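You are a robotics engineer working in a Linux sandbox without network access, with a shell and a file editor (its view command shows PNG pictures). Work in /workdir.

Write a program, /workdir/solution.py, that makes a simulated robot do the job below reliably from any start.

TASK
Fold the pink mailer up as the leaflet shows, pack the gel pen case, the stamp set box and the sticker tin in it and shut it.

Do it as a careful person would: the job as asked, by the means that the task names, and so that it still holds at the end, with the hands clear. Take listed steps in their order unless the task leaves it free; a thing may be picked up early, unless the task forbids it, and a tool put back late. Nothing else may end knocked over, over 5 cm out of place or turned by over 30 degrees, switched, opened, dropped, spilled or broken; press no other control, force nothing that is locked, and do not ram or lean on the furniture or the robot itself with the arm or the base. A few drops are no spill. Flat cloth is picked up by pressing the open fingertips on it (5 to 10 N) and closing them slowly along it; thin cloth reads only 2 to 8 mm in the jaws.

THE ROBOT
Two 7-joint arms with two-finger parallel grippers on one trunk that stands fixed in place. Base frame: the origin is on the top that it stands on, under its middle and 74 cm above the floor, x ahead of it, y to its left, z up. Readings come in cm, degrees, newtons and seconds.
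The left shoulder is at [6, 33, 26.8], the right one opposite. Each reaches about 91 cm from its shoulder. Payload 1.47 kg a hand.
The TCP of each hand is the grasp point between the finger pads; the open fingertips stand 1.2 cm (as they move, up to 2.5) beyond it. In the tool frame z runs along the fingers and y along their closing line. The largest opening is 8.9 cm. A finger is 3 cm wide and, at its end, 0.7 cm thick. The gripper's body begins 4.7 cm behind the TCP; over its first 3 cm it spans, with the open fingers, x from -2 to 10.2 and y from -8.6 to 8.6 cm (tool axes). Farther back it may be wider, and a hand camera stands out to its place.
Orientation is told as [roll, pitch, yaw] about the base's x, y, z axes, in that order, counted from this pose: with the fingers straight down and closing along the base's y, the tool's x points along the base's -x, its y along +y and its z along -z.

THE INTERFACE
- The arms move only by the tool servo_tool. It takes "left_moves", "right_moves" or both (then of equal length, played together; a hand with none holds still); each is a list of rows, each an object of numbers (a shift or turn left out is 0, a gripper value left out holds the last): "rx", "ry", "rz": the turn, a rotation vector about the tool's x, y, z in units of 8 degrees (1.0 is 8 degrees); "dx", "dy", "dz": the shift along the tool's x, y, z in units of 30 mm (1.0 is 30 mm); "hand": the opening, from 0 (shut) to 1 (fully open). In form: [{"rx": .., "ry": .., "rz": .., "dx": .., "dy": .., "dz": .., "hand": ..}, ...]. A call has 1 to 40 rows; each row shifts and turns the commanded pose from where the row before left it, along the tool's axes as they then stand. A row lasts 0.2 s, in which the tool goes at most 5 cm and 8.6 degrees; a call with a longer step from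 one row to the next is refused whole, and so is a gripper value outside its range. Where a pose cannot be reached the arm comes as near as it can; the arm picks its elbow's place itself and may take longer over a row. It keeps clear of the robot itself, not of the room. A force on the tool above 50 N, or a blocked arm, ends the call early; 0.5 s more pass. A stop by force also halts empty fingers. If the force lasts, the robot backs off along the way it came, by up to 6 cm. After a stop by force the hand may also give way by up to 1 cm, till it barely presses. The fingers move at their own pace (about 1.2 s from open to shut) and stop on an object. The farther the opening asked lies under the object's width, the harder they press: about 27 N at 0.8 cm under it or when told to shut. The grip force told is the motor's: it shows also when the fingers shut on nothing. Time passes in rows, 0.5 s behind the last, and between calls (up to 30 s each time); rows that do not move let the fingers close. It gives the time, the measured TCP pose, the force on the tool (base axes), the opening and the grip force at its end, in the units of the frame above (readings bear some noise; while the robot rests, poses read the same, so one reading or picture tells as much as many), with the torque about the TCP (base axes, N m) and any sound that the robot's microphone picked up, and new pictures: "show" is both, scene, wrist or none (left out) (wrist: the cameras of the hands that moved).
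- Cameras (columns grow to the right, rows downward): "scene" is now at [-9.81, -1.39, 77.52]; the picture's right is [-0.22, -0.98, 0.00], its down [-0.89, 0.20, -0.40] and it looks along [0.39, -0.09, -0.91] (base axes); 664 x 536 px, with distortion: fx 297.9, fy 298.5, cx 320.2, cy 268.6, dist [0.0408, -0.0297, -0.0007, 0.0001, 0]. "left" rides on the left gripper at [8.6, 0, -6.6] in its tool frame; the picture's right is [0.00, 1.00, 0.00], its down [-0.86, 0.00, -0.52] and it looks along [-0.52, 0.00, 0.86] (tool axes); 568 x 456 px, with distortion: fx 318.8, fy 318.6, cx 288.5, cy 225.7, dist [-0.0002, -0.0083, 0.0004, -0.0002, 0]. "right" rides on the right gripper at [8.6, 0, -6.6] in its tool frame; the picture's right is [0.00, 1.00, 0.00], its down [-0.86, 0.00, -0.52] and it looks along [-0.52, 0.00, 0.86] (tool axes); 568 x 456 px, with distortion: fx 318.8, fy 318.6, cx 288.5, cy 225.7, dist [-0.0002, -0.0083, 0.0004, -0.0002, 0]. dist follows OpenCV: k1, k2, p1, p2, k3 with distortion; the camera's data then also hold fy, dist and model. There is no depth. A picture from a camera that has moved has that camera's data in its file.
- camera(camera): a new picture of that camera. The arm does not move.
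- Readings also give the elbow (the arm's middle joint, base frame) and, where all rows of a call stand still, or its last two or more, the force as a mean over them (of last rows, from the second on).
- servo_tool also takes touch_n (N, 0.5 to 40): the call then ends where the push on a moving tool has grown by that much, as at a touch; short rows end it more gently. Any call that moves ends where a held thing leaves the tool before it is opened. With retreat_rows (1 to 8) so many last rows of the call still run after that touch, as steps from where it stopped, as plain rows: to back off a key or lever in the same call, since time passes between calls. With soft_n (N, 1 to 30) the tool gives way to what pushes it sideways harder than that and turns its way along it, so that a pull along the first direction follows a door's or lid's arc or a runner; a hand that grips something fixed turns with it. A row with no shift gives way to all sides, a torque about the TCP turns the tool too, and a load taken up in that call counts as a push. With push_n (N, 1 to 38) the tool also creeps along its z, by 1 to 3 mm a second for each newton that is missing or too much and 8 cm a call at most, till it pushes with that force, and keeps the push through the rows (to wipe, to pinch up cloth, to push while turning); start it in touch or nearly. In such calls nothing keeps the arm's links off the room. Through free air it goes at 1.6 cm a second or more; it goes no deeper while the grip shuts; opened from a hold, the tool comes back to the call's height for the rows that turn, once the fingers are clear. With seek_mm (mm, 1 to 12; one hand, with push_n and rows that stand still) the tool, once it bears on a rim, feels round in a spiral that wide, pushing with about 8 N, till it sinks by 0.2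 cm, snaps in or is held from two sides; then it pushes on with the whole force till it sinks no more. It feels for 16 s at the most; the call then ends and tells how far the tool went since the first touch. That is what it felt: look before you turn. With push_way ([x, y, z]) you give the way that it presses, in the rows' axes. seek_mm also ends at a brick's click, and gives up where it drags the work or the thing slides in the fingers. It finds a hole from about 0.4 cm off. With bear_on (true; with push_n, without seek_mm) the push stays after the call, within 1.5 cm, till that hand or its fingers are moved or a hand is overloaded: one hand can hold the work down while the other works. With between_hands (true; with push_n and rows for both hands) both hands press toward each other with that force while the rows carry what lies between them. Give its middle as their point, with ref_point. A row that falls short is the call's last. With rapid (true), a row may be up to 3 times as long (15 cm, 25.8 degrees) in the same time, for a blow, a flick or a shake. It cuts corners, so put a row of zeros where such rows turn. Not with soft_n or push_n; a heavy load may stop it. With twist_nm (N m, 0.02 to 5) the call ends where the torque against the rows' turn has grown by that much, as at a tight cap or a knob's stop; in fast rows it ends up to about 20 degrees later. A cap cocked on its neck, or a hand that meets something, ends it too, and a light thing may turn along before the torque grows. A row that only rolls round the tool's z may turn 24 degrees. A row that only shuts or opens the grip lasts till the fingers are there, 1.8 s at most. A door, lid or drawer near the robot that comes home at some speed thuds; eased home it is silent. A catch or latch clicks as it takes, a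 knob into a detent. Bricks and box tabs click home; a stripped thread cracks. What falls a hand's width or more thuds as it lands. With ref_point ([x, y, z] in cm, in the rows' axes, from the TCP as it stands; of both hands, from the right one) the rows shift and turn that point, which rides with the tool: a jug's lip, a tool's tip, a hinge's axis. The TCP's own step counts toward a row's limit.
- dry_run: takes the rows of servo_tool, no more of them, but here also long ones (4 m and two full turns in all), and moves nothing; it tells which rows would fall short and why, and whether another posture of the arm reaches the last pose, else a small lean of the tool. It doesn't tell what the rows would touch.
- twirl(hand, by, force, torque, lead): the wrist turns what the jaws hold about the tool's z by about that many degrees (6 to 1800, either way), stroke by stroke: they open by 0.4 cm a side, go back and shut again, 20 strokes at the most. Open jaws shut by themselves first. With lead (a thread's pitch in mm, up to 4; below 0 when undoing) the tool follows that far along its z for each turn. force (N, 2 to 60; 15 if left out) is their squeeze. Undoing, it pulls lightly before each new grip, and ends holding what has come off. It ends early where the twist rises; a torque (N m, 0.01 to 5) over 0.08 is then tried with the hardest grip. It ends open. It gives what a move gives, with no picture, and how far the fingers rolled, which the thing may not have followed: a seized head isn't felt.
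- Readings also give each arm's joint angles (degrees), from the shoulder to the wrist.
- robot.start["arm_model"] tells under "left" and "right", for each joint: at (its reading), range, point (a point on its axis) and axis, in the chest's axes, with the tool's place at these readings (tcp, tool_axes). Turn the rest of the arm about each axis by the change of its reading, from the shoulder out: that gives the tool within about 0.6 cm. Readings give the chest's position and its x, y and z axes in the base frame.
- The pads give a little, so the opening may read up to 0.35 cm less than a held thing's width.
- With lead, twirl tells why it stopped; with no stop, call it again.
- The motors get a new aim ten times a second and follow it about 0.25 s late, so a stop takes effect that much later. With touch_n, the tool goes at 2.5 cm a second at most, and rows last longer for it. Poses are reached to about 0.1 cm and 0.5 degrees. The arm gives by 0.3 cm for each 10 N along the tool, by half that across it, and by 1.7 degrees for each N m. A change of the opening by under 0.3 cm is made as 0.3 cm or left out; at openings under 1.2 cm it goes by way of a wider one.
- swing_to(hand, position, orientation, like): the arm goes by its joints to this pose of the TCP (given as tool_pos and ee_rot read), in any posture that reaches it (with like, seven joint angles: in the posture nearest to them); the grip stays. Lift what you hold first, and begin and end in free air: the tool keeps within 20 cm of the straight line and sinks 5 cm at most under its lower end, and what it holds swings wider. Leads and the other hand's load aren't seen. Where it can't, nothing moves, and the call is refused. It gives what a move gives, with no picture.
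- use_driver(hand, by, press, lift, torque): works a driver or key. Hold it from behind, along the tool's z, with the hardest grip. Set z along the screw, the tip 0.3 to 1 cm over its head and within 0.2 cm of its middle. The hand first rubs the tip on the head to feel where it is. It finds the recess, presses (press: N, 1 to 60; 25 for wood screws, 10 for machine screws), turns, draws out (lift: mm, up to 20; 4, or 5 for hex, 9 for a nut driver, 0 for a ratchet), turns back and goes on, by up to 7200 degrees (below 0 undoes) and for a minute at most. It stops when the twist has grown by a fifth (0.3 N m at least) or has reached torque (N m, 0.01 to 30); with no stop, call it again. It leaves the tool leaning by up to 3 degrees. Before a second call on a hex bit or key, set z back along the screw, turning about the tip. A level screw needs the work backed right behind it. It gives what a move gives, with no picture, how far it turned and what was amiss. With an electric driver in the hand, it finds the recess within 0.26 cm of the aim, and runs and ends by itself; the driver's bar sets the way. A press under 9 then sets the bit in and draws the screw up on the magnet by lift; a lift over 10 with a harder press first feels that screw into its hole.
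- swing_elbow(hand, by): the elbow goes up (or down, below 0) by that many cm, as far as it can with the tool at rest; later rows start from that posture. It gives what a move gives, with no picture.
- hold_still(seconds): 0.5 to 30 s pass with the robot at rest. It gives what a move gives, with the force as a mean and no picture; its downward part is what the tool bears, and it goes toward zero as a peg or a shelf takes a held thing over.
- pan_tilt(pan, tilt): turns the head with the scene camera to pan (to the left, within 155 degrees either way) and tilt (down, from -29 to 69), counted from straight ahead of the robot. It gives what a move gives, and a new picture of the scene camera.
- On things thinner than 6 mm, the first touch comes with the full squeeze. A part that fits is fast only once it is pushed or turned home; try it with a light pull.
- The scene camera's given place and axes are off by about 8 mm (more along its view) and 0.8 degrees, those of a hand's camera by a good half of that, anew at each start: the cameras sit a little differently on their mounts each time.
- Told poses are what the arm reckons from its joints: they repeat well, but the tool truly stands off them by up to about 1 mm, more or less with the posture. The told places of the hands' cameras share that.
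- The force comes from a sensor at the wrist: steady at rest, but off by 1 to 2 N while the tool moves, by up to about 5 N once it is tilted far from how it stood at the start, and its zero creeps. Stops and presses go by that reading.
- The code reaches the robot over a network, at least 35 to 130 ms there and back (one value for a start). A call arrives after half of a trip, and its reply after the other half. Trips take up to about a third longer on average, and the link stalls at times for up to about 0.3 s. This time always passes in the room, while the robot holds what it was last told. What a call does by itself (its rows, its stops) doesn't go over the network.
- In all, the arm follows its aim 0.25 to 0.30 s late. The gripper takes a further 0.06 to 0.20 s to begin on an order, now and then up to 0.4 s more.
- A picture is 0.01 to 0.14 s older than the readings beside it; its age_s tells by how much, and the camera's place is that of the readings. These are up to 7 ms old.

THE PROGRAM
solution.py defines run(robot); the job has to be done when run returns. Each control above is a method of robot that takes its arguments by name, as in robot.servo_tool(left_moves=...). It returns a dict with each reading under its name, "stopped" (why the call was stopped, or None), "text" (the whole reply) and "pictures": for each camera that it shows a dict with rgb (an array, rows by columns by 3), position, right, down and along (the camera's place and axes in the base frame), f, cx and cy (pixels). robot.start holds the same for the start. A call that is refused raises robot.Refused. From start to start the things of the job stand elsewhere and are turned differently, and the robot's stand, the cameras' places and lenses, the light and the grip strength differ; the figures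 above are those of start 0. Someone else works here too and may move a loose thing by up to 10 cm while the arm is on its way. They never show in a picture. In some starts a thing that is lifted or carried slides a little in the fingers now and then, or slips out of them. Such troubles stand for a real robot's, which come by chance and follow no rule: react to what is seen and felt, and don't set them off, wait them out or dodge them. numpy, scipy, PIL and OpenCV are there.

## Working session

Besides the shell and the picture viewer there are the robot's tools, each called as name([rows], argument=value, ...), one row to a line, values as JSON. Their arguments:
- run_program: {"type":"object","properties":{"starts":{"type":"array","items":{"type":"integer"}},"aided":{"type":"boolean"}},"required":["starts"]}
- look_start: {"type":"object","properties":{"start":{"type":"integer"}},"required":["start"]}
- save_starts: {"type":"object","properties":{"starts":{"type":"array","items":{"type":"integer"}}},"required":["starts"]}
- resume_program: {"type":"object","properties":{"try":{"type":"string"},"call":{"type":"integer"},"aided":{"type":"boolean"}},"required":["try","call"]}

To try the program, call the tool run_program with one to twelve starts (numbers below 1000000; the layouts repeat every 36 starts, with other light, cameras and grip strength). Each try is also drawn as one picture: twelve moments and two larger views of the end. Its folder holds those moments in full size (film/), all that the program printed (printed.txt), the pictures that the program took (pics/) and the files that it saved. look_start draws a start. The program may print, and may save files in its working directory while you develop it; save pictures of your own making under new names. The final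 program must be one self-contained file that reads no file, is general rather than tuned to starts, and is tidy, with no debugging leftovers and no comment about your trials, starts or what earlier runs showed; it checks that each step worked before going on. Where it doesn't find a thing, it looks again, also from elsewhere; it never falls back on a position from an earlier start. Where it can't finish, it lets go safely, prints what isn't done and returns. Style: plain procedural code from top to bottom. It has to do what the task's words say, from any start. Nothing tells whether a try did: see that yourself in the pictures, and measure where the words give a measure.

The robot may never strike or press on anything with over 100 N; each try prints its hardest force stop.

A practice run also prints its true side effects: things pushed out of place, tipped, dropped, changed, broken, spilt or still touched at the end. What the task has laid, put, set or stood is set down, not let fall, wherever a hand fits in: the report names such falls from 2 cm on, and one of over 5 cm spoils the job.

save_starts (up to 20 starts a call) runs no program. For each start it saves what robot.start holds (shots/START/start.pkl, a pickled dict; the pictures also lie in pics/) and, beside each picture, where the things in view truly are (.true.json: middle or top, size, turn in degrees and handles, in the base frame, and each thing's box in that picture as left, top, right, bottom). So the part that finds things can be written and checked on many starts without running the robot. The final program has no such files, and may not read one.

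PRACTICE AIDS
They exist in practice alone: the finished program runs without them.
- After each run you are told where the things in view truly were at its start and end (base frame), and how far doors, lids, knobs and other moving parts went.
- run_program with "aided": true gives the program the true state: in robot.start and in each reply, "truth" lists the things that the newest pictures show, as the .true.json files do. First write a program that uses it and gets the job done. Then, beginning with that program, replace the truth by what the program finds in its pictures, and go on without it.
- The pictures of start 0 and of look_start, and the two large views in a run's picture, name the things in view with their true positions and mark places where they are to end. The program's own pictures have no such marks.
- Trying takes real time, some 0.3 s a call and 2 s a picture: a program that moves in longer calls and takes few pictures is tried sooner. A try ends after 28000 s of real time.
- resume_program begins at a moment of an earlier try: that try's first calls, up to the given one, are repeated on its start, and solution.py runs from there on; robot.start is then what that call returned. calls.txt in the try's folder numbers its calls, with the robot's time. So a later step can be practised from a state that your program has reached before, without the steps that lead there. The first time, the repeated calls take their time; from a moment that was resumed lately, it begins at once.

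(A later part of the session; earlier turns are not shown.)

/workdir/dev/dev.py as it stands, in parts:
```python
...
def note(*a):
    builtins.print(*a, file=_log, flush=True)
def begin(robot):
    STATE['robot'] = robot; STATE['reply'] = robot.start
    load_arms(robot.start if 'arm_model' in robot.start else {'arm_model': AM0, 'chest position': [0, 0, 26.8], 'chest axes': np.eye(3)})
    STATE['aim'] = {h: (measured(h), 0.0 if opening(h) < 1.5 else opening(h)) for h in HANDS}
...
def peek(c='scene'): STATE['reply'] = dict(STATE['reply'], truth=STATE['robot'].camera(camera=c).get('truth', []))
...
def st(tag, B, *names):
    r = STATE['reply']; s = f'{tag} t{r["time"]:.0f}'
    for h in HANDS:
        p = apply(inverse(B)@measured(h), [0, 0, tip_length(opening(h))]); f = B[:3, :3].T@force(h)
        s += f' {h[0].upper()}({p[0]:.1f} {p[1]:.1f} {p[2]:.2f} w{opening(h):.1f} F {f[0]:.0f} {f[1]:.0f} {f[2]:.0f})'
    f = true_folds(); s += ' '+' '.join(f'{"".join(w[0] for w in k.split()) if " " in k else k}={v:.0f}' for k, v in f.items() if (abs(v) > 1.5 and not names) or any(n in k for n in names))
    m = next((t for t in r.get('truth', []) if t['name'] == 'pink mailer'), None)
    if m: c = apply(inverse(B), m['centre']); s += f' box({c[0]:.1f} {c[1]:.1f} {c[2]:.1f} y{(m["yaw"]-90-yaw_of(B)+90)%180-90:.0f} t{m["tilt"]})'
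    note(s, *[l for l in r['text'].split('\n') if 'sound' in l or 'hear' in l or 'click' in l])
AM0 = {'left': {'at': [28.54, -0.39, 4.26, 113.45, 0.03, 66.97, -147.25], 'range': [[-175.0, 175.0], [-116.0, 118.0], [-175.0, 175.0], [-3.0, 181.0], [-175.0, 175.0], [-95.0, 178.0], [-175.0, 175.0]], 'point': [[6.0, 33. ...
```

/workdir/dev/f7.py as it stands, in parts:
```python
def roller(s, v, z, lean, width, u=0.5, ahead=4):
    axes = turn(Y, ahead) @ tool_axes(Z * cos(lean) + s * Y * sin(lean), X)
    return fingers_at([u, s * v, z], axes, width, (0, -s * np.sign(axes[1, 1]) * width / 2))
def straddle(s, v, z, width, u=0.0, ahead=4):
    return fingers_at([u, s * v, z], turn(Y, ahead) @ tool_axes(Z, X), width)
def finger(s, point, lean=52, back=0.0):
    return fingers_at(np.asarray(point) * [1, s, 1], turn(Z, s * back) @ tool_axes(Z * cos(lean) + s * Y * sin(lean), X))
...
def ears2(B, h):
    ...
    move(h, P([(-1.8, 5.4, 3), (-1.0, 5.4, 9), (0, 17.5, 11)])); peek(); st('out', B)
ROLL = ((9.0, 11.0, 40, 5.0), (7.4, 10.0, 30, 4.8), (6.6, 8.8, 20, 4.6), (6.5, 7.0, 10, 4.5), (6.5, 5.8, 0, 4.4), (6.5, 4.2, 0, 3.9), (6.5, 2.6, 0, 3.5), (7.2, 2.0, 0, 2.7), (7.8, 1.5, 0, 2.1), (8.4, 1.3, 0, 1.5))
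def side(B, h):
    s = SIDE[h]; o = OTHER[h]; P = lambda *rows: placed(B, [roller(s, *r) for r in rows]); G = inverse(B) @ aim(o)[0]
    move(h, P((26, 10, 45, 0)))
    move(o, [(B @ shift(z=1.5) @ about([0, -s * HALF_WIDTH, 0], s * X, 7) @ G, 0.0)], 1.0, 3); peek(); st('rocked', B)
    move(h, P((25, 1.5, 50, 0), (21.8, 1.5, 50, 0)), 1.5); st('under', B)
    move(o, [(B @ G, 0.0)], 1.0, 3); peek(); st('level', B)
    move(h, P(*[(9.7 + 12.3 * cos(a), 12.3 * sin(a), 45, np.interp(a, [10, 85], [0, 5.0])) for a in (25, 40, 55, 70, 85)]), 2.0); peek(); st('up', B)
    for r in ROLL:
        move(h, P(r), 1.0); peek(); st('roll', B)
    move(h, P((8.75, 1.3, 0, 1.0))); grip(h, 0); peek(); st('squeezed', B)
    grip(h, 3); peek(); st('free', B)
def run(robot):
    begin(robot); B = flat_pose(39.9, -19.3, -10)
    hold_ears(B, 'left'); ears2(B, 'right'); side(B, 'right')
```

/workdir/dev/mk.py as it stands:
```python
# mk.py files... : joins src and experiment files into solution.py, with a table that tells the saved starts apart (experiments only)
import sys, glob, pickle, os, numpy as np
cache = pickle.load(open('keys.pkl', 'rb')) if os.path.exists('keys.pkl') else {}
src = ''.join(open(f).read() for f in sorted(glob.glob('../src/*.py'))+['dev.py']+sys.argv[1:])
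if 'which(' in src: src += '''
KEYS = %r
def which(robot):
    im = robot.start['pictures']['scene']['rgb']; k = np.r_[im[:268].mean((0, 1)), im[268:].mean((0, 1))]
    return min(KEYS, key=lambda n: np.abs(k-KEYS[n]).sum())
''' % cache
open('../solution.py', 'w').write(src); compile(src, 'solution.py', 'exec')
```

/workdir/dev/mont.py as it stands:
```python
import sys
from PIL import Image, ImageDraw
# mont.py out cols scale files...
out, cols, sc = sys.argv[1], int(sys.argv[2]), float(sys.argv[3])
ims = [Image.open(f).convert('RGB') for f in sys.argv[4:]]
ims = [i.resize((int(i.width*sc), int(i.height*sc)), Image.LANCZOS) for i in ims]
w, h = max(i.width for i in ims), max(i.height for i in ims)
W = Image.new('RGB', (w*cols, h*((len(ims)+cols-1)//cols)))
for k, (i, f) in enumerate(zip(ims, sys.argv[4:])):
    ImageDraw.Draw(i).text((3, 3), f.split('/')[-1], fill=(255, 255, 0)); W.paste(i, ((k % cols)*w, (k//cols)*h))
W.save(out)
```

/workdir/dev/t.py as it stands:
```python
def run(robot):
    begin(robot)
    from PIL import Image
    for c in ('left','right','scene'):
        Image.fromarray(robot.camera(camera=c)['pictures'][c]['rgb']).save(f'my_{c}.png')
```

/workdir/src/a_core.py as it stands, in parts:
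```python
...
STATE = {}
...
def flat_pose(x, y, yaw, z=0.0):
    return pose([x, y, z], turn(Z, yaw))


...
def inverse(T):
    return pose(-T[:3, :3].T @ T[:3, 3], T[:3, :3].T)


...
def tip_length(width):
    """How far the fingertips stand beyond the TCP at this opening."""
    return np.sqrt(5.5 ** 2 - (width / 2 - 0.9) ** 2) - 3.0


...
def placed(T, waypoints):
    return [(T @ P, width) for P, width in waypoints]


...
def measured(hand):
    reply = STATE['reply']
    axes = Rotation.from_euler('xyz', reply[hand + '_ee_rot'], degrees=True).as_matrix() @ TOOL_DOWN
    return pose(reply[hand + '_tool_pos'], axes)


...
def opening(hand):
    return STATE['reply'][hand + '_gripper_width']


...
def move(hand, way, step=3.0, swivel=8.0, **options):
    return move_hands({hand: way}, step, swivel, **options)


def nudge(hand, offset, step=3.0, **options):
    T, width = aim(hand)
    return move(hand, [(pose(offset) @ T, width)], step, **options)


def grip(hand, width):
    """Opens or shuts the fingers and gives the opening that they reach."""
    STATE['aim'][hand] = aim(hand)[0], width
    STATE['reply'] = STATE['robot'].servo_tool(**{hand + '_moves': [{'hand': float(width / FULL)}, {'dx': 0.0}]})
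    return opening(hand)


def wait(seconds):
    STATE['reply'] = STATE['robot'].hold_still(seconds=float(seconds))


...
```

resume_program(try="030_start37", call=55, aided=true)

```text
start 37: the program ran to its end; ended at 151 s after 59 calls; force stops 0; side effects: order box right front ear is still touched; order box right back ear is still touched; order box left inner is still touched; picture: runs/035_start37/film.png
truly, at the start (base frame, cm): pink mailer middle [34.3, -18.9, 0.2], turned 84.0 degrees; gel pen case middle [21.3, 22.8, 1.4], turned 74.0 degrees; pink mailer inside top [33.9, -18.8, 0.3], turned 84.0 degrees; stamp set box middle [29.5, 20.4, 1.5], turned 74.0 degrees; sticker tin middle [37.6, 18.1, 1.4], turned 74.0 degrees; order board middle [29.5, 20.4, 0.3], turned 74.0 degrees; pink mailer right inner wall middle [36.6, 1.2, 0.2], turned to 0.0 degrees (shut 90.0, open 0.0); pink mailer right outer wall middle [35.8, -6.0, 0.2], turned to -0.0 degrees (shut 90.0, open 0.0); pink mailer right front ear middle [44.5, -8.2, 0.2], turned to -0.0 degrees (shut 90.0, open 0.0); pink mailer right wall top middle [36.2, -2.4, 0.2], turned to 0.0 degrees (shut 90.0, open 0.0); pink mailer front wall middle [43.3, -19.9, 0.2], turned to 0.0 degrees (shut 90.0, open 0.0); pink mailer right back ear middle [26.7, -6.2, 0.2], turned to 0.0 degrees (shut 90.0, open 0.0); pink mailer back wall middle [25.2, -17.9, 0.2], turned to -0.0 degrees (shut 90.0, open 0.0); pink mailer right lid wing middle [17.6, -6.0, 0.2], turned to 0.0 degrees (shut 90.0, open 0.0); pink mailer left front ear middle [41.9, -31.6, 0.2], turned to -0.0 degrees (shut 90.0, open 0.0); pink mailer left outer wall middle [32.8, -31.8, 0.2], turned to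 -0.0 degrees (shut 90.0, open 0.0)
truly, at the end (base frame, cm): pink mailer middle [40.0, -19.3, 0.2], turned 80.0 degrees; gel pen case middle [21.3, 22.8, 1.4], turned 74.0 degrees; stamp set box middle [29.5, 20.4, 1.5], turned 74.0 degrees; sticker tin middle [37.6, 18.1, 1.4], turned 74.0 degrees; pink mailer left inner wall middle [38.4, -28.0, 3.8], turned to 109.7 degrees (shut 90.0, open 0.0); pink mailer left outer wall middle [38.3, -28.7, 3.5], turned to 89.9 degrees (shut 90.0, open 0.0); pink mailer left front ear middle [41.4, -29.0, 3.3], turned to 89.6 degrees (shut 90.0, open 0.0); pink mailer right front ear middle [44.7, -10.8, 3.3], turned to 90.2 degrees (shut 90.0, open 0.0); pink mailer left wall top middle [38.4, -28.4, 7.0], turned to 69.2 degrees (shut 90.0, open 0.0); pink mailer right back ear middle [38.1, -9.6, 3.7], turned to 90.2 degrees (shut 90.0, open 0.0); pink mailer right outer wall middle [42.3, -6.5, 0.2], turned to 0.6 degrees (shut 90.0, open 0.0); pink mailer right wall top middle [43.0, -2.9, 0.2], turned to 0.5 degrees (shut 90.0, open 0.0); pink mailer front wall middle [45.6, -20.3, 3.5], turned to 90.9 degrees (shut 90.0, open 0.0); pink mailer back wall middle [33.9, -18.2, 3.5], turned to 82.5 degrees (shut 90.0, open 0.0); pink mailer right inner wall middle [43.6, 0.7, 0.3], turned to 0.3 degrees (shut 90.0, open 0.0); pink mailer right lid wing middle [34.8, -7.2, 12.4], turned to 1.3 degrees (shut 90.0, open 0.0)
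truly, parts that move: pink mailer right inner wall turns from 90 (shut) to 0 (open) degrees: 0 at the start, 0 to 0.3 on the way, 0.3 at the end; pink mailer right outer wall turns from 90 (shut) to 0 (open) degrees: -0 at the start, -0.4 to 1.3 on the way, 0.6 at the end; pink mailer right front ear turns from 90 (shut) to 0 (open) degrees: -0 at the start, -1 to 163.5 on the way, 90.2 at the end; pink mailer right wall top turns from 90 (shut) to 0 (open) degrees: 0 at the start, 0 to 0.5 on the way, 0.5 at the end; pink mailer front wall turns from 90 (shut) to 0 (open) degrees: 0 at the start, 0 to 90.9 on the way, 90.9 at the end; pink mailer right back ear turns from 90 (shut) to 0 (open) degrees: 0 at the start, 0 to 161.3 on the way, 90.2 at the end; pink mailer back wall turns from 90 (shut) to 0 (open) degrees: -0 at the start, -0 to 92.4 on the way, 82.5 at the end; pink mailer right lid wing turns from 90 (shut) to 0 (open) degrees: 0 at the start, 0 to 6.3 on the way, 1.3 at the end
```

```bash
cd /workdir; d=$(ls -d runs/* | tail -1); echo $d; cat $d/log.txt
```

```text
runs/035_start37
around t92 L(-0.1 9.1 1.70 w4.0 F -0 0 0) R(5.8 -3.8 3.09 w0.3 F 1 1 4) lfe=93 lbe=92 front=90 back=80 ro=2 box(-0.0 0.1 0.5 y0 t2)
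pinched t95 L(-0.2 9.2 1.79 w0.3 F -0 1 0) R(5.7 -3.9 3.08 w0.3 F 1 -1 4) lfe=90 lbe=90 front=90 back=80 ro=2 box(0.0 0.0 0.5 y0 t2)
other off t99 L(-0.2 9.1 1.84 w0.3 F -0 0 0) R(5.7 -3.8 10.97 w3.0 F 1 0 0) lfe=90 lbe=90 front=90 back=80 box(-0.1 -0.1 0.9 y0 t1)
pressed t101 L(-0.1 9.3 1.28 w0.3 F -0 -0 0) R(5.7 -3.8 10.96 w3.0 F 1 0 0) lfe=90 lbe=90 front=90 back=80 box(-0.0 0.1 0.3 y0 t1)
pressed t102 L(-0.0 9.3 1.01 w0.3 F 0 -0 0) R(5.7 -3.8 10.96 w3.0 F 1 0 0) lfe=90 lbe=90 front=90 back=80 box(0.1 0.1 0.2 y0 t0)
pressed t102 L(-0.0 9.2 1.00 w0.3 F -3 1 8) R(5.7 -3.8 10.97 w3.0 F 1 0 0) lfe=90 lbe=91 front=90 back=80 box(0.1 0.0 0.2 y0 t0)
swung t107 L(-0.0 9.2 0.98 w0.3 F -2 1 7) R(8.4 -16.0 11.94 w3.0 F 3 0 1) lfe=91 lbe=91 front=90 back=81 box(0.1 0.0 0.2 y0 t0)
front ear t114 L(0.1 9.2 0.93 w0.3 F -1 1 7) R(2.9 -5.2 3.15 w0.0 F 2 -0 1) rfe=163 lfe=90 lbe=91 front=90 back=81 box(0.1 0.0 0.2 y0 t0)
behind t117 L(0.1 9.2 0.93 w0.3 F -0 0 5) R(-9.0 -13.3 1.94 w0.0 F 3 0 1) lfe=90 lbe=91 front=90 back=81 box(0.1 0.0 0.2 y0 t0)
back ear t123 L(0.1 9.3 0.90 w0.3 F 0 1 6) R(-2.8 -5.3 1.94 w0.0 F 3 -0 1) lfe=91 lbe=91 rfe=93 back=82 front=91 box(0.2 0.0 0.2 y0 t0)
out t126 L(0.1 9.3 0.88 w0.3 F 1 1 5) R(0.0 -17.5 10.96 w0.0 F 3 1 1) lfe=91 lbe=91 front=91 back=82 box(0.1 0.1 0.2 y-1 t0)
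rocked t128 L(-0.0 9.4 2.05 w0.3 F 0 0 -0) R(0.5 -26.0 9.94 w0.0 F 3 1 1) lfe=90 lbe=90 front=90 back=82 box(-0.0 0.2 2.3 y-1 t6)
under t130 L(-0.0 9.4 2.05 w0.3 F 0 -0 -0) R(0.5 -21.8 1.54 w0.0 F 3 -0 1) lfe=90 lbe=90 front=90 back=82 box(-0.0 0.1 2.3 y-1 t6)
level t132 L(0.0 9.2 0.87 w0.3 F 1 -1 4) R(0.5 -21.8 1.53 w0.0 F 3 -0 0) lfe=90 lbe=90 ri=5 rt=6 front=91 ro=11 back=82 box(0.1 0.0 0.2 y0 t0)
up t134 L(0.1 9.2 0.86 w0.3 F 0 -0 5) R(0.4 -12.5 10.48 w5.0 F 2 -0 0) lfe=90 lbe=90 ri=5 ro=82 rfe=93 front=91 back=82 box(0.1 0.0 0.2 y0 t0)
roll t136 L(0.1 9.2 0.86 w0.3 F 0 -0 4) R(0.4 -10.9 9.44 w5.0 F 3 -1 1) lfe=90 lbe=90 ri=7 ro=90 rfe=93 front=91 back=82 box(0.1 0.0 0.2 y0 t0)
roll t137 L(0.1 9.2 0.86 w0.3 F -0 0 5) R(0.5 -9.5 8.87 w4.7 F 3 -2 2) lfe=90 ri=14 lbe=90 ro=90 rfe=93 front=91 back=82 box(0.1 0.0 0.2 y0 t0)
roll t138 L(0.1 9.2 0.86 w0.3 F -0 0 5) R(0.5 -8.8 8.05 w4.7 F 1 -2 2) lfe=90 lbe=90 ri=14 ro=90 rfe=93 front=91 back=82 box(0.1 0.0 0.2 y0 t0)
roll t140 L(0.1 9.2 0.86 w0.3 F -1 0 5) R(0.6 -8.6 6.70 w4.4 F 2 0 2) lfe=90 lbe=90 ri=11 ro=87 rfe=93 front=91 back=82 box(0.1 0.0 0.2 y0 t0)
roll t141 L(0.1 9.2 0.85 w0.3 F -0 -0 5) R(0.6 -8.6 5.97 w4.4 F -0 -0 4) lfe=90 lbe=90 ro=89 rfe=93 front=91 back=82 box(0.1 0.0 0.2 y0 t0)
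roll t142 L(0.1 9.2 0.85 w0.3 F 0 0 4) R(0.6 -8.4 4.31 w3.9 F 0 1 2) lfe=90 ro=89 lbe=90 rfe=93 front=91 back=82 box(0.1 0.0 0.2 y0 t0)
roll t143 L(0.1 9.2 0.85 w0.3 F 0 0 4) R(0.6 -8.2 2.64 w3.6 F 0 1 1) ro=89 lfe=90 rfe=93 lbe=90 front=91 back=82 box(0.1 0.0 0.2 y0 t0)
roll t144 L(0.1 9.2 0.85 w0.3 F -0 0 5) R(0.6 -8.5 1.98 w2.7 F 1 1 1) ro=89 rfe=92 lfe=90 lbe=90 front=91 back=82 box(0.1 0.0 0.2 y0 t0)
roll t146 L(0.1 9.2 0.84 w0.3 F 0 0 5) R(0.5 -8.8 1.54 w2.0 F 0 2 1) ro=89 rfe=90 lfe=90 lbe=90 front=91 back=82 box(0.1 0.0 0.2 y0 t0)
roll t147 L(0.1 9.2 0.84 w0.3 F 0 -0 5) R(0.6 -9.0 1.49 w1.7 F -1 3 5) ro=89 rfe=90 lfe=90 lbe=90 front=91 back=82 box(0.1 -0.1 0.2 y0 t0)
squeezed t150 L(0.1 9.3 0.83 w0.3 F 1 -0 4) R(0.6 -9.3 1.40 w0.9 F -1 0 4) ro=90 rfe=90 lfe=90 lbe=90 front=91 back=82 box(0.1 0.0 0.2 y0 t0)
free t151 L(0.1 9.3 0.83 w0.3 F 0 0 4) R(0.6 -9.2 1.32 w3.0 F 0 0 -0) ro=90 rfe=90 lfe=90 lbe=90 front=91 back=82 box(0.1 0.0 0.2 y0 t0)
```

```bash
cd /workdir; tail -8 runs/035_start37/calls.txt | tr '\n' ';'; cd dev; python3 - <<'E'
s=open('dev.py').read()
s=s.replace("def begin(robot):\n    STATE['robot'] = robot;","""class Spy:
    def __init__(s, r): s.r = r; s.Refused = r.Refused; s.start = r.start
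    def __getattr__(s, n):
        f = getattr(s.r, n)
        def g(**k):
            out = f(**k)
            odd = [l for l in out['text'].split('\\n') if not l.startswith(('left', 'right', 'time', 'chest', 'head', 'truth', 'stopped')) and l.strip()]
            if odd and n != 'camera': note('   >', out.get('time'), odd[:3], {k: v for k, v in out.items() if 'sound' in k})
            return out
        return g
def begin(robot):
    STATE['robot'] = Spy(robot);""")
s=s.replace(", *[l for l in r['text'].split('\\n') if 'sound' in l or 'hear' in l or 'click' in l])",")")
open('dev.py','w').write(s)
s=open('f7.py').read()
s=s[:s.index('def run(')]+'''
def run(robot):
    begin(robot); B = flat_pose(39.9, -19.3, -10); h='right'; s=-1; P = lambda *rows: placed(B, [roller(s, *r) for r in rows])
    STATE['aim'][h]=measured(h), opening(h)
    move(h, P((8.75, 1.3, 0, 1.0))); grip(h, 0); peek(); st('squeezed', B)
    grip(h, 4); nudge(h, 12*Z); move(h, placed(B, [finger(s, (8, 20, 15), 30)])); wait(3); peek(); st('free', B)
    from PIL import Image
    for c in ('left','right','scene'):
        Image.fromarray(robot.camera(camera=c)['pictures'][c]['rgb']).save(f'my_{c}.png')
'''
open('t.py','w').write(s)
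E
python3 mk.py f1.py t.py
```

```text
107 145.8 s camera;108 147.3 s servo_tool;109 147.4 s camera;110 148.8 s servo_tool;111 149.9 s servo_tool;112 150.0 s camera;113 151.4 s servo_tool;114 151.4 s camera;
```

resume_program(try="035_start37", call=109, aided=true)

```text
start 37: the program ran to its end; ended at 159 s after 11 calls; force stops 0; side effects: order box right front ear is still touched; order box right back ear is still touched; picture: runs/036_start37/film.png
truly, at the start (base frame, cm): pink mailer middle [34.3, -18.9, 0.2], turned 84.0 degrees; gel pen case middle [21.3, 22.8, 1.4], turned 74.0 degrees; pink mailer inside top [33.9, -18.8, 0.3], turned 84.0 degrees; stamp set box middle [29.5, 20.4, 1.5], turned 74.0 degrees; sticker tin middle [37.6, 18.1, 1.4], turned 74.0 degrees; order board middle [29.5, 20.4, 0.3], turned 74.0 degrees; pink mailer right inner wall middle [36.6, 1.2, 0.2], turned to 0.0 degrees (shut 90.0, open 0.0); pink mailer right outer wall middle [35.8, -6.0, 0.2], turned to -0.0 degrees (shut 90.0, open 0.0); pink mailer right front ear middle [44.5, -8.2, 0.2], turned to -0.0 degrees (shut 90.0, open 0.0); pink mailer right wall top middle [36.2, -2.4, 0.2], turned to 0.0 degrees (shut 90.0, open 0.0); pink mailer front wall middle [43.3, -19.9, 0.2], turned to 0.0 degrees (shut 90.0, open 0.0); pink mailer right back ear middle [26.7, -6.2, 0.2], turned to 0.0 degrees (shut 90.0, open 0.0); pink mailer back wall middle [25.2, -17.9, 0.2], turned to -0.0 degrees (shut 90.0, open 0.0); pink mailer right lid wing middle [17.6, -6.0, 0.2], turned to 0.0 degrees (shut 90.0, open 0.0); pink mailer left front ear middle [41.9, -31.6, 0.2], turned to -0.0 degrees (shut 90.0, open 0.0); pink mailer left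 outer wall middle [32.8, -31.8, 0.2], turned to -0.0 degrees (shut 90.0, open 0.0)
truly, at the end (base frame, cm): pink mailer middle [40.0, -19.4, 0.2], turned 80.0 degrees; gel pen case middle [21.3, 22.8, 1.4], turned 74.0 degrees; pink mailer inside top [39.6, -19.3, 0.3], turned 80.0 degrees; stamp set box middle [29.5, 20.4, 1.5], turned 74.0 degrees; pink mailer right front ear middle [44.7, -10.8, 3.3], turned to 89.9 degrees (shut 90.0, open 0.0); pink mailer right back ear middle [38.1, -9.6, 3.7], turned to 89.9 degrees (shut 90.0, open 0.0); pink mailer right outer wall middle [42.3, -6.6, 0.2], turned to 0.6 degrees (shut 90.0, open 0.0); pink mailer right wall top middle [43.0, -3.0, 0.2], turned to 0.5 degrees (shut 90.0, open 0.0); pink mailer front wall middle [45.6, -20.4, 3.5], turned to 90.9 degrees (shut 90.0, open 0.0); pink mailer back wall middle [33.9, -18.3, 3.5], turned to 82.5 degrees (shut 90.0, open 0.0); pink mailer right inner wall middle [43.6, 0.6, 0.3], turned to 0.3 degrees (shut 90.0, open 0.0); pink mailer right lid wing middle [34.8, -7.3, 12.4], turned to 1.2 degrees (shut 90.0, open 0.0); pink mailer lid middle [32.8, -18.1, 12.4], turned to 0.7 degrees (shut 90.0, open 0.0); pink mailer left wall top middle [38.4, -28.5, 7.0], turned to 69.8 degrees (shut 90.0, open 0.0); pink mailer left inner wall middle [38.4, -28.1, 3.8], turned to 109.2 degrees (shut 90.0, open 0.0); pink mailer left outer wall middle [38.3, -28.8, 3.5], turned to 89.9 degrees (shut 90.0, open 0.0)
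truly, parts that move: pink mailer right inner wall turns from 90 (shut) to 0 (open) degrees: 0 at the start, 0 to 0.3 on the way, 0.3 at the end; pink mailer right outer wall turns from 90 (shut) to 0 (open) degrees: -0 at the start, -0.4 to 1.3 on the way, 0.6 at the end; pink mailer right front ear turns from 90 (shut) to 0 (open) degrees: -0 at the start, -0 to 93.3 on the way, 89.9 at the end; pink mailer right wall top turns from 90 (shut) to 0 (open) degrees: 0 at the start, 0 to 0.5 on the way, 0.5 at the end; pink mailer front wall turns from 90 (shut) to 0 (open) degrees: 0 at the start, 0 to 90.9 on the way, 90.9 at the end; pink mailer right back ear turns from 90 (shut) to 0 (open) degrees: 0 at the start, 0 to 92.2 on the way, 89.9 at the end; pink mailer back wall turns from 90 (shut) to 0 (open) degrees: -0 at the start, -0 to 82.5 on the way, 82.5 at the end; pink mailer right lid wing turns from 90 (shut) to 0 (open) degrees: 0 at the start, 0 to 1.3 on the way, 1.2 at the end
```

```bash
cd /workdir; d=$(ls -d runs/* | tail -1); cat $d/log.txt; python3 dev/mont.py v/a.png 2 1.2 $d/my_left.png $d/my_right.png
```

```text
stopped: stopped in row 1 (right hand): the held thing left the tool; the commanded pose is now the measured one
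squeezed t151 L(0.1 9.2 0.83 w0.3 F 0 -0 1) R(0.4 -9.3 1.01 w0.9 F 0 0 -0) ro=90 ri=110 rfe=90 lfe=90 rt=70 lbe=90 rbe=90 front=91 back=82 box(0.1 -0.1 0.2 y0 t0)
free t159 L(0.1 9.2 0.83 w0.3 F 0 0 0) R(8.0 -20.0 14.97 w0.0 F 2 0 0) lfe=90 lbe=90 front=91 back=82 rt=70 ri=109 rfe=90 ro=90 box(0.1 -0.1 0.2 y0 t0)
```

View /workdir/v/a.png

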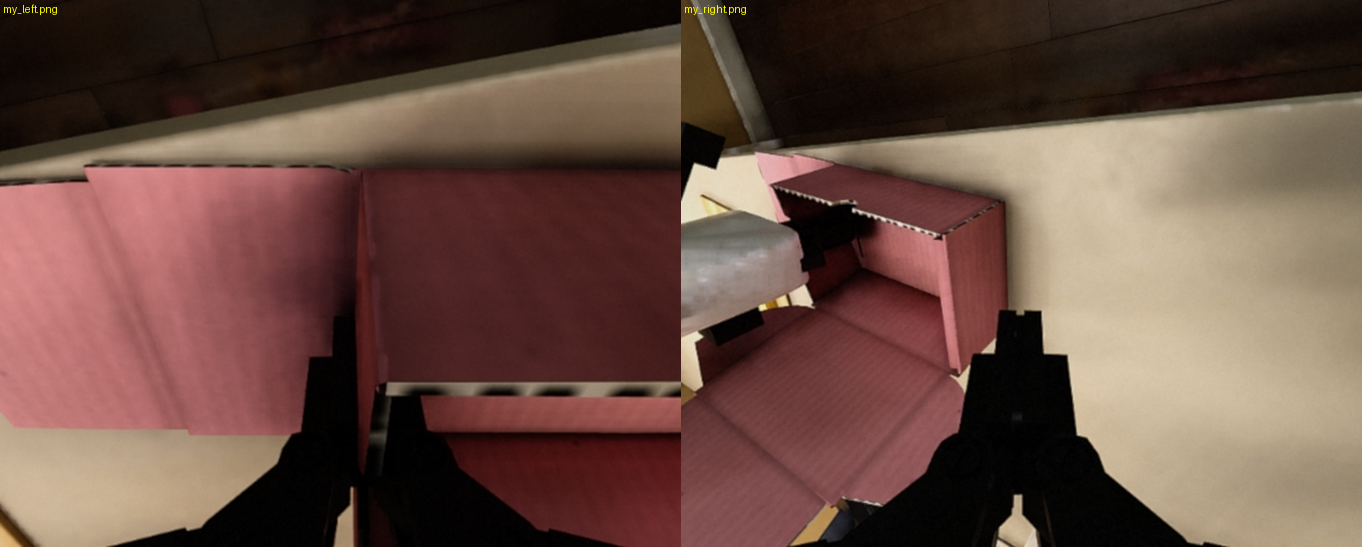

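```bash
cd /workdir; sed -n '56,72p' runs/035_start37/calls.txt | tr '\n' ';'; cd dev; python3 - <<'E'
s=open('f7.py').read()
s=s[:s.index('def run(')]+'''
def run(robot):
    begin(robot); B = flat_pose(39.9, -19.3, -10); h='left'; s=1
    for z in (0.7, 0.3, 0.0, -0.3, -0.6):
        move(h, placed(B, [straddle(s, 9.25, z, 0, -0.1)]), 0.3); wait(1); peek(); st('pressed', B)
    wait(4); peek(); st('waited', B)
    z = (inverse(B) @ measured(h))[2, 3] - tip_length(0)
    move(h, placed(B, [straddle(s, 9.25, z - 0.0, 0, -0.1)]), 0.3); peek(); st('eased', B)
    ears2(B, 'right'); side(B, 'right')
'''
open('t.py','w').write(s)
E
python3 mk.py f1.py t.py
```

```text
56 91.6 s servo_tool;57 91.7 s camera;58 93.0 s servo_tool;59 95.2 s servo_tool;60 95.3 s camera;61 97.7 s servo_tool;62 98.9 s servo_tool;63 99.0 s camera;64 100.6 s servo_tool;65 100.6 s camera;66 101.6 s servo_tool;67 101.6 s camera;68 102.4 s servo_tool;69 102.5 s camera;70 107.3 s swing_to;71 110.1 s servo_tool;72 113.7 s hold_still;
```

resume_program(try="035_start37", call=67, aided=true)

```text
start 37: the program ran to its end; ended at 171 s after 64 calls; force stops 0; side effects: order box right front ear is still touched; order box right back ear is still touched; picture: runs/037_start37/film.png
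truly, at the start (base frame, cm): pink mailer middle [34.3, -18.9, 0.2], turned 84.0 degrees; gel pen case middle [21.3, 22.8, 1.4], turned 74.0 degrees; pink mailer inside top [33.9, -18.8, 0.3], turned 84.0 degrees; stamp set box middle [29.5, 20.4, 1.5], turned 74.0 degrees; sticker tin middle [37.6, 18.1, 1.4], turned 74.0 degrees; order board middle [29.5, 20.4, 0.3], turned 74.0 degrees; pink mailer right inner wall middle [36.6, 1.2, 0.2], turned to 0.0 degrees (shut 90.0, open 0.0); pink mailer right outer wall middle [35.8, -6.0, 0.2], turned to -0.0 degrees (shut 90.0, open 0.0); pink mailer right front ear middle [44.5, -8.2, 0.2], turned to -0.0 degrees (shut 90.0, open 0.0); pink mailer right wall top middle [36.2, -2.4, 0.2], turned to 0.0 degrees (shut 90.0, open 0.0); pink mailer front wall middle [43.3, -19.9, 0.2], turned to 0.0 degrees (shut 90.0, open 0.0); pink mailer right back ear middle [26.7, -6.2, 0.2], turned to 0.0 degrees (shut 90.0, open 0.0); pink mailer back wall middle [25.2, -17.9, 0.2], turned to -0.0 degrees (shut 90.0, open 0.0); pink mailer right lid wing middle [17.6, -6.0, 0.2], turned to 0.0 degrees (shut 90.0, open 0.0); pink mailer left front ear middle [41.9, -31.6, 0.2], turned to -0.0 degrees (shut 90.0, open 0.0); pink mailer left outer wall middle [32.8, -31.8, 0.2], turned to -0.0 degrees (shut 90.0, open 0.0)
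truly, at the end (base frame, cm): pink mailer middle [39.9, -19.3, 0.2], turned 80.0 degrees; gel pen case middle [21.3, 22.8, 1.4], turned 74.0 degrees; pink mailer inside top [39.5, -19.2, 0.3], turned 80.0 degrees; pink mailer left inner wall middle [38.4, -27.7, 3.8], turned to 99.2 degrees (shut 90.0, open 0.0); pink mailer left outer wall middle [38.3, -28.8, 3.5], turned to 89.4 degrees (shut 90.0, open 0.0); pink mailer left front ear middle [41.4, -28.9, 3.3], turned to 89.5 degrees (shut 90.0, open 0.0); pink mailer left wall top middle [38.3, -28.5, 7.0], turned to 73.4 degrees (shut 90.0, open 0.0); pink mailer right back ear middle [38.1, -9.6, 3.5], turned to 89.9 degrees (shut 90.0, open 0.0); pink mailer left back ear middle [35.0, -27.8, 3.5], turned to 89.6 degrees (shut 90.0, open 0.0); pink mailer right outer wall middle [42.1, -6.5, 0.2], turned to 0.6 degrees (shut 90.0, open 0.0); pink mailer right wall top middle [42.7, -2.9, 0.2], turned to 0.2 degrees (shut 90.0, open 0.0); pink mailer front wall middle [45.5, -20.2, 3.5], turned to 91.1 degrees (shut 90.0, open 0.0); pink mailer left lid wing middle [31.6, -29.0, 12.4], turned to 0.5 degrees (shut 90.0, open 0.0); pink mailer back wall middle [34.0, -18.3, 3.5], turned to 86.2 degrees (shut 90.0, open 0.0); pink mailer right inner wall middle [43.3, 0.7, 0.3], turned to 0.1 degrees (shut 90.0, open 0.0); pink mailer right lid wing middle [35.3, -7.4, 12.4], turned to 1.2 degrees (shut 90.0, open 0.0)
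truly, parts that move: pink mailer right inner wall turns from 90 (shut) to 0 (open) degrees: 0 at the start, 0 to 0.1 on the way, 0.1 at the end; pink mailer right outer wall turns from 90 (shut) to 0 (open) degrees: -0 at the start, -0.4 to 0.8 on the way, 0.6 at the end; pink mailer right front ear turns from 90 (shut) to 0 (open) degrees: -0 at the start, -0 to 93.3 on the way, 90 at the end; pink mailer right wall top turns from 90 (shut) to 0 (open) degrees: 0 at the start, 0 to 0.2 on the way, 0.2 at the end; pink mailer front wall turns from 90 (shut) to 0 (open) degrees: 0 at the start, 0 to 92.4 on the way, 91.1 at the end; pink mailer right back ear turns from 90 (shut) to 0 (open) degrees: 0 at the start, 0 to 92.2 on the way, 89.9 at the end; pink mailer back wall turns from 90 (shut) to 0 (open) degrees: -0 at the start, -0 to 87.2 on the way, 86.2 at the end; pink mailer right lid wing turns from 90 (shut) to 0 (open) degrees: 0 at the start, 0 to 1.3 on the way, 1.2 at the end
```

```bash
cd /workdir; d=$(ls -d runs/* | tail -1); echo $d; cat $d/log.txt
```

```text
runs/037_start37
pressed t104 L(-0.0 9.2 0.98 w0.3 F -2 2 8) R(5.7 -3.8 10.96 w3.0 F 1 0 0) lfe=91 lbe=91 front=90 back=80 box(0.1 0.0 0.2 y0 t0)
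pressed t107 L(-0.0 9.2 0.86 w0.3 F -3 2 12) R(5.7 -3.8 10.97 w3.0 F 1 0 0) lfe=92 lbe=92 front=91 back=82 box(0.1 0.0 0.2 y0 t0)
pressed t109 L(0.0 9.1 0.74 w0.3 F -4 3 15) R(5.7 -3.8 10.97 w3.0 F 1 0 0) lfe=92 lbe=92 front=92 back=84 box(0.1 0.0 0.2 y0 t0)
pressed t112 L(0.1 9.1 0.65 w0.3 F -3 2 18) R(5.7 -3.8 10.97 w3.0 F 1 0 -0) lfe=92 lbe=92 front=92 back=84 box(0.2 -0.1 0.2 y0 t0)
pressed t114 L(0.2 9.1 0.47 w0.3 F -4 3 20) R(5.7 -3.8 10.97 w3.0 F 1 0 0) lfe=92 lbe=92 front=92 back=87 box(0.2 -0.1 0.2 y0 t0)
waited t119 L(0.2 9.1 0.45 w0.3 F -4 2 20) R(5.7 -3.8 10.97 w3.0 F 1 0 0) lfe=92 lbe=92 front=92 back=87 box(0.2 -0.1 0.2 y0 t0)
eased t120 L(-0.1 9.3 0.47 w0.3 F 0 -0 3) R(5.7 -3.8 10.96 w3.0 F 1 0 0) lfe=90 lbe=90 front=92 back=87 box(-0.1 -0.0 0.2 y0 t0)
swung t125 L(-0.2 9.3 0.47 w0.3 F 0 -0 3) R(8.4 -16.0 11.98 w3.0 F 3 0 1) lfe=90 lbe=90 front=92 back=87 box(-0.1 0.1 0.2 y0 t0)
front ear t132 L(-0.2 9.3 0.46 w0.3 F 1 0 3) R(2.8 -5.3 3.18 w0.0 F 2 0 1) rfe=164 lfe=90 lbe=90 front=92 back=87 box(-0.0 0.1 0.2 y1 t0)
behind t136 L(-0.2 9.3 0.46 w0.3 F 1 0 3) R(-9.0 -13.4 1.99 w0.0 F 3 0 1) lfe=90 lbe=90 front=92 back=87 box(-0.1 0.1 0.2 y0 t0)
back ear t142 L(-0.2 9.3 0.45 w0.3 F -1 1 5) R(-2.8 -5.3 1.95 w0.0 F 3 -0 1) rbe=158 lfe=90 lbe=91 rfe=95 back=87 front=92 box(-0.2 0.1 0.2 y0 t0)
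out t145 L(-0.2 9.2 0.46 w0.3 F -0 -0 3) R(0.0 -17.5 10.95 w0.0 F 3 0 1) lfe=90 lbe=90 front=92 back=87 rfe=95 box(-0.3 -0.1 0.2 y-1 t0)
rocked t147 L(-0.2 9.3 1.90 w0.3 F 0 0 0) R(0.5 -26.0 10.01 w0.0 F 3 0 1) lfe=90 lbe=90 front=92 back=87 box(-0.2 0.1 2.7 y0 t6)
under t150 L(-0.1 9.3 1.90 w0.3 F 0 0 0) R(0.6 -21.7 1.48 w0.0 F 3 0 1) lfe=90 lbe=90 front=92 back=87 box(-0.2 0.1 2.6 y0 t6)
level t151 L(-0.1 9.2 0.48 w0.3 F -0 1 2) R(0.5 -21.8 1.46 w0.0 F 3 -0 0) lfe=90 lbe=90 ri=5 rt=6 front=92 ro=11 back=87 rfe=95 box(-0.1 -0.0 0.2 y0 t0)
up t154 L(-0.1 9.2 0.47 w0.3 F 1 -0 3) R(0.4 -12.5 10.46 w5.0 F 3 -1 1) lfe=90 lbe=90 ri=5 rt=6 ro=83 rfe=95 rbe=91 front=92 back=87 box(-0.1 -0.0 0.2 y0 t0)
roll t155 L(-0.1 9.2 0.47 w0.3 F 1 0 2) R(0.5 -10.9 9.42 w5.0 F 2 -1 1) lfe=90 lbe=90 ri=7 rt=8 ro=90 rfe=95 rbe=91 front=92 back=87 box(-0.1 -0.0 0.2 y0 t0)
roll t157 L(-0.1 9.3 0.47 w0.3 F 0 1 3) R(0.5 -9.4 8.92 w4.7 F 3 -2 2) lfe=90 lbe=90 ri=14 rt=25 ro=90 rfe=95 rbe=92 front=92 back=87 box(-0.1 0.1 0.2 y0 t0)
roll t158 L(-0.1 9.3 0.47 w0.3 F -1 1 5) R(0.5 -8.8 8.12 w4.7 F 1 -2 2) lfe=90 rt=48 lbe=90 ri=14 ro=90 rfe=95 rbe=92 front=92 back=87 box(-0.1 0.1 0.2 y0 t0)
roll t159 L(-0.1 9.2 0.47 w0.3 F -0 1 3) R(0.6 -8.6 6.75 w4.4 F -1 -1 5) rt=80 lfe=90 lbe=90 ri=13 ro=88 rfe=95 rbe=91 front=92 back=87 box(-0.1 0.1 0.2 y0 t0)
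roll t160 L(-0.1 9.2 0.51 w0.3 F 0 1 4) R(0.6 -8.6 5.92 w4.4 F -1 -0 3) rt=94 lfe=90 lbe=90 ri=19 ro=88 rfe=95 rbe=92 front=91 back=86 box(-0.1 -0.0 0.2 y0 t0)
roll t161 L(-0.1 9.2 0.51 w0.3 F 0 1 4) R(0.6 -8.3 4.35 w4.0 F 0 1 2) rt=98 ri=37 lfe=90 lbe=90 ro=89 rfe=93 rbe=90 front=91 back=86 box(-0.1 -0.0 0.2 y0 t0)
roll t162 L(-0.1 9.2 0.51 w0.3 F -1 1 5) R(0.6 -8.2 2.64 w3.5 F 0 1 2) ri=52 rt=98 ro=89 lfe=90 rfe=91 lbe=90 rbe=90 front=91 back=86 box(-0.1 -0.0 0.2 y0 t0)
roll t164 L(-0.1 9.2 0.51 w0.3 F 1 0 3) R(0.6 -8.5 1.99 w2.6 F -1 -0 2) ri=63 ro=89 rfe=90 rt=98 lfe=90 lbe=90 rbe=90 front=91 back=86 box(-0.1 -0.0 0.2 y0 t0)
roll t165 L(-0.1 9.2 0.51 w0.3 F 0 0 4) R(0.6 -8.6 1.95 w2.5 F -4 4 11) ri=66 ro=89 rfe=90 rt=96 lfe=90 lbe=90 rbe=90 front=91 back=86 box(-0.1 -0.0 0.2 y0 t0)
roll t167 L(-0.1 9.2 0.51 w0.3 F 0 -1 4) R(0.8 -8.9 1.94 w2.2 F -4 3 16) ri=80 ro=89 rfe=90 rt=86 lfe=90 lbe=89 rbe=90 front=91 back=86 box(-0.1 -0.2 0.2 y0 t0)
squeezed t169 L(-0.1 9.2 0.51 w0.3 F 1 -1 4) R(0.8 -8.9 1.94 w2.2 F -6 4 19) ri=81 ro=89 rfe=90 rt=86 lfe=89 lbe=89 rbe=90 front=91 back=86 box(0.0 -0.2 0.2 y0 t0)
free t171 L(-0.1 9.2 0.53 w0.3 F 0 0 4) R(0.8 -9.0 2.04 w3.0 F 0 0 -0) ri=99 ro=89 rfe=90 rt=73 lfe=90 lbe=90 rbe=90 front=91 back=86 box(0.0 0.0 0.2 y0 t0)
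```

```bash
cd /workdir; tail -16 runs/037_start37/calls.txt | tr '\n' ';'; cd dev; python3 - <<'E'
s=open('f7.py').read()
s=s[:s.index('def run(')]+'''
def run(robot):
    begin(robot); B = flat_pose(39.9, -19.3, -10); h='right'; s=-1; P = lambda *rows: placed(B, [roller(s, *r) for r in rows])
    STATE['aim'][h]=measured(h), opening(h)
    for r in ((7.7, 2.1, 0, 2.1), (8.1, 2.15, 0, 1.7), (8.5, 2.2, 0, 1.3)):
        move(h, P(r), 1.0); peek(); st('roll', B)
    move(h, P((8.75, 2.2, 0, 1.0))); grip(h, 0); peek(); st('squeezed', B)
    nudge(h, -0.3*Z); peek(); st('down', B)
    grip(h, 3); peek(); st('free', B)
'''
open('t.py','w').write(s)
E
python3 mk.py f1.py t.py
```

```text
116 160.3 s camera;117 161.3 s servo_tool;118 161.4 s camera;119 162.4 s servo_tool;120 162.5 s camera;121 163.8 s servo_tool;122 163.9 s camera;123 165.4 s servo_tool;124 165.5 s camera;125 166.8 s servo_tool;126 166.9 s camera;127 167.7 s servo_tool;128 168.7 s servo_tool;129 168.7 s camera;130 171.4 s servo_tool;131 171.4 s camera;
```

resume_program(try="037_start37", call=122, aided=true)

```text
start 37: the program ran to its end; ended at 174 s after 13 calls; force stops 0; side effects: order box right front ear is still touched; order box right back ear is still touched; picture: runs/038_start37/film.png
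truly, at the start (base frame, cm): pink mailer middle [34.3, -18.9, 0.2], turned 84.0 degrees; gel pen case middle [21.3, 22.8, 1.4], turned 74.0 degrees; pink mailer inside top [33.9, -18.8, 0.3], turned 84.0 degrees; stamp set box middle [29.5, 20.4, 1.5], turned 74.0 degrees; sticker tin middle [37.6, 18.1, 1.4], turned 74.0 degrees; order board middle [29.5, 20.4, 0.3], turned 74.0 degrees; pink mailer right inner wall middle [36.6, 1.2, 0.2], turned to 0.0 degrees (shut 90.0, open 0.0); pink mailer right outer wall middle [35.8, -6.0, 0.2], turned to -0.0 degrees (shut 90.0, open 0.0); pink mailer right front ear middle [44.5, -8.2, 0.2], turned to -0.0 degrees (shut 90.0, open 0.0); pink mailer right wall top middle [36.2, -2.4, 0.2], turned to 0.0 degrees (shut 90.0, open 0.0); pink mailer front wall middle [43.3, -19.9, 0.2], turned to 0.0 degrees (shut 90.0, open 0.0); pink mailer right back ear middle [26.7, -6.2, 0.2], turned to 0.0 degrees (shut 90.0, open 0.0); pink mailer back wall middle [25.2, -17.9, 0.2], turned to -0.0 degrees (shut 90.0, open 0.0); pink mailer right lid wing middle [17.6, -6.0, 0.2], turned to 0.0 degrees (shut 90.0, open 0.0); pink mailer left front ear middle [41.9, -31.6, 0.2], turned to -0.0 degrees (shut 90.0, open 0.0); pink mailer left outer wall middle [32.8, -31.8, 0.2], turned to -0.0 degrees (shut 90.0, open 0.0)
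truly, at the end (base frame, cm): pink mailer middle [39.8, -19.3, 0.2], turned 80.0 degrees; gel pen case middle [21.3, 22.8, 1.4], turned 74.0 degrees; pink mailer left inner wall middle [38.2, -28.0, 3.7], turned to 99.0 degrees (shut 90.0, open 0.0); pink mailer left outer wall middle [38.1, -28.7, 3.5], turned to 89.7 degrees (shut 90.0, open 0.0); pink mailer left wall top middle [38.1, -28.4, 6.9], turned to 80.3 degrees (shut 90.0, open 0.0); pink mailer left front ear middle [41.2, -28.9, 3.3], turned to 89.6 degrees (shut 90.0, open 0.0); pink mailer right front ear middle [44.5, -10.7, 3.3], turned to 90.1 degrees (shut 90.0, open 0.0); pink mailer right back ear middle [38.1, -9.6, 3.5], turned to 90.2 degrees (shut 90.0, open 0.0); pink mailer right outer wall middle [42.1, -6.5, 0.2], turned to 0.6 degrees (shut 90.0, open 0.0); pink mailer right wall top middle [42.7, -2.9, 0.2], turned to 0.2 degrees (shut 90.0, open 0.0); pink mailer front wall middle [45.4, -20.3, 3.5], turned to 91.1 degrees (shut 90.0, open 0.0); pink mailer left lid wing middle [31.4, -28.9, 12.4], turned to 0.5 degrees (shut 90.0, open 0.0); pink mailer back wall middle [33.9, -18.2, 3.5], turned to 86.3 degrees (shut 90.0, open 0.0); pink mailer right inner wall middle [43.4, 0.7, 0.3], turned to 0.1 degrees (shut 90.0, open 0.0); pink mailer right lid wing middle [35.4, -7.4, 12.4], turned to 1.2 degrees (shut 90.0, open 0.0); pink mailer lid middle [33.4, -18.1, 12.4], turned to 0.3 degrees (shut 90.0, open 0.0)
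truly, parts that move: pink mailer right inner wall turns from 90 (shut) to 0 (open) degrees: 0 at the start, 0 to 0.1 on the way, 0.1 at the end; pink mailer right outer wall turns from 90 (shut) to 0 (open) degrees: -0 at the start, -0 to 0.8 on the way, 0.6 at the end; pink mailer right front ear turns from 90 (shut) to 0 (open) degrees: -0 at the start, -0 to 91.7 on the way, 90.1 at the end; pink mailer right wall top turns from 90 (shut) to 0 (open) degrees: 0 at the start, 0 to 0.2 on the way, 0.2 at the end; pink mailer front wall turns from 90 (shut) to 0 (open) degrees: 0 at the start, 0 to 92.4 on the way, 91.1 at the end; pink mailer right back ear turns from 90 (shut) to 0 (open) degrees: 0 at the start, 0 to 91.8 on the way, 90.2 at the end; pink mailer back wall turns from 90 (shut) to 0 (open) degrees: -0 at the start, -0 to 87.2 on the way, 86.3 at the end; pink mailer right lid wing turns from 90 (shut) to 0 (open) degrees: 0 at the start, 0 to 1.3 on the way, 1.2 at the end
```

```bash
cd /workdir; d=$(ls -d runs/* | tail -1); echo $d; cat $d/log.txt
```

```text
runs/038_start37
roll t165 L(-0.1 9.1 0.50 w0.3 F 1 -1 3) R(0.5 -8.7 2.07 w2.4 F 0 3 -0) ro=89 rfe=90 lfe=90 lbe=90 rbe=90 front=91 back=86 box(-0.2 -0.1 0.2 y-1 t0)
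roll t167 L(-0.1 9.1 0.50 w0.3 F 0 -1 4) R(0.5 -8.9 2.12 w2.1 F 1 -0 1) ro=89 rfe=90 lfe=90 lbe=90 rbe=90 front=91 back=86 box(-0.2 -0.1 0.2 y0 t0)
roll t168 L(-0.1 9.2 0.50 w0.3 F 0 -1 4) R(0.5 -9.1 2.21 w1.6 F 0 -0 0) ro=89 rfe=90 lfe=90 lbe=90 rbe=90 front=91 back=86 box(-0.2 -0.1 0.2 y0 t0)
squeezed t171 L(-0.1 9.2 0.52 w0.3 F -0 0 4) R(0.5 -9.3 2.16 w1.0 F -0 -1 -0) ro=90 rfe=90 lfe=90 lbe=90 rbe=90 front=91 back=86 box(-0.1 -0.0 0.2 y0 t0)
down t172 L(-0.1 9.2 0.52 w0.3 F 0 0 4) R(0.6 -9.3 2.16 w1.0 F -3 -3 8) ro=90 rfe=90 lfe=90 lbe=90 rbe=90 front=91 back=86 box(-0.1 -0.0 0.2 y0 t0)
   > 173.9 ['heard: click, click'] {}
free t174 L(-0.1 9.2 0.52 w0.3 F -1 1 5) R(0.6 -9.3 2.18 w3.0 F -0 0 -0) ro=90 rfe=90 lfe=90 lbe=90 rbe=90 front=91 back=86 box(-0.1 -0.0 0.2 y0 t0)
```

```bash
cd /workdir; tail -1 runs/038_start37/calls.txt; cd dev; python3 - <<'E'
s=open('f7.py').read()
s=s.replace(", (7.2, 2.0, 0, 2.7), (7.8, 1.5, 0, 2.1), (8.4, 1.3, 0, 1.5))",")").replace("(6.5, 2.6, 0, 3.5)","(6.5, 2.3, 0, 3.5)")
a=s.index("    for r in ROLL"); b=s.index('def run(')
s=s[:a]+'''    move(h, P(*ROLL), 1.0); peek(); st('plunged', B)
    move(h, P(*[(9.8 - w, 2.3, 0, w) for w in np.arange(3.1, 1.2, -0.3)]), 1.0); peek(); st('closing', B)
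    move(h, P((8.75, 2.3, 0, 1.0))); grip(h, 0); peek(); st('squeezed', B)
    nudge(h, -0.3*Z); peek(); st('down', B)
    grip(h, 3); peek(); st('free', B)
'''
open('f7.py','w').write(s)
s+='''
def run(robot):
    begin(robot); B = flat_pose(39.85, -19.3, -10)
    grip('right', 0); grip('left', 3); move('left', placed(B, [straddle(1, 9.25, 9.5, 3), finger(1, (0.5, 18, 11), 40)])); peek(); st('left off', B)
    side(B, 'left')
    grip('left', 0); grip('right', 3); nudge('right', 9*Z); peek(); st('right off', B)
    from PIL import Image
    for c in ('left','right','scene'):
        Image.fromarray(robot.camera(camera=c)['pictures'][c]['rgb']).save(f'my_{c}.png')
'''
open('t.py','w').write(s)
E
python3 mk.py f1.py t.py
```

```text
135 173.9 s camera
```

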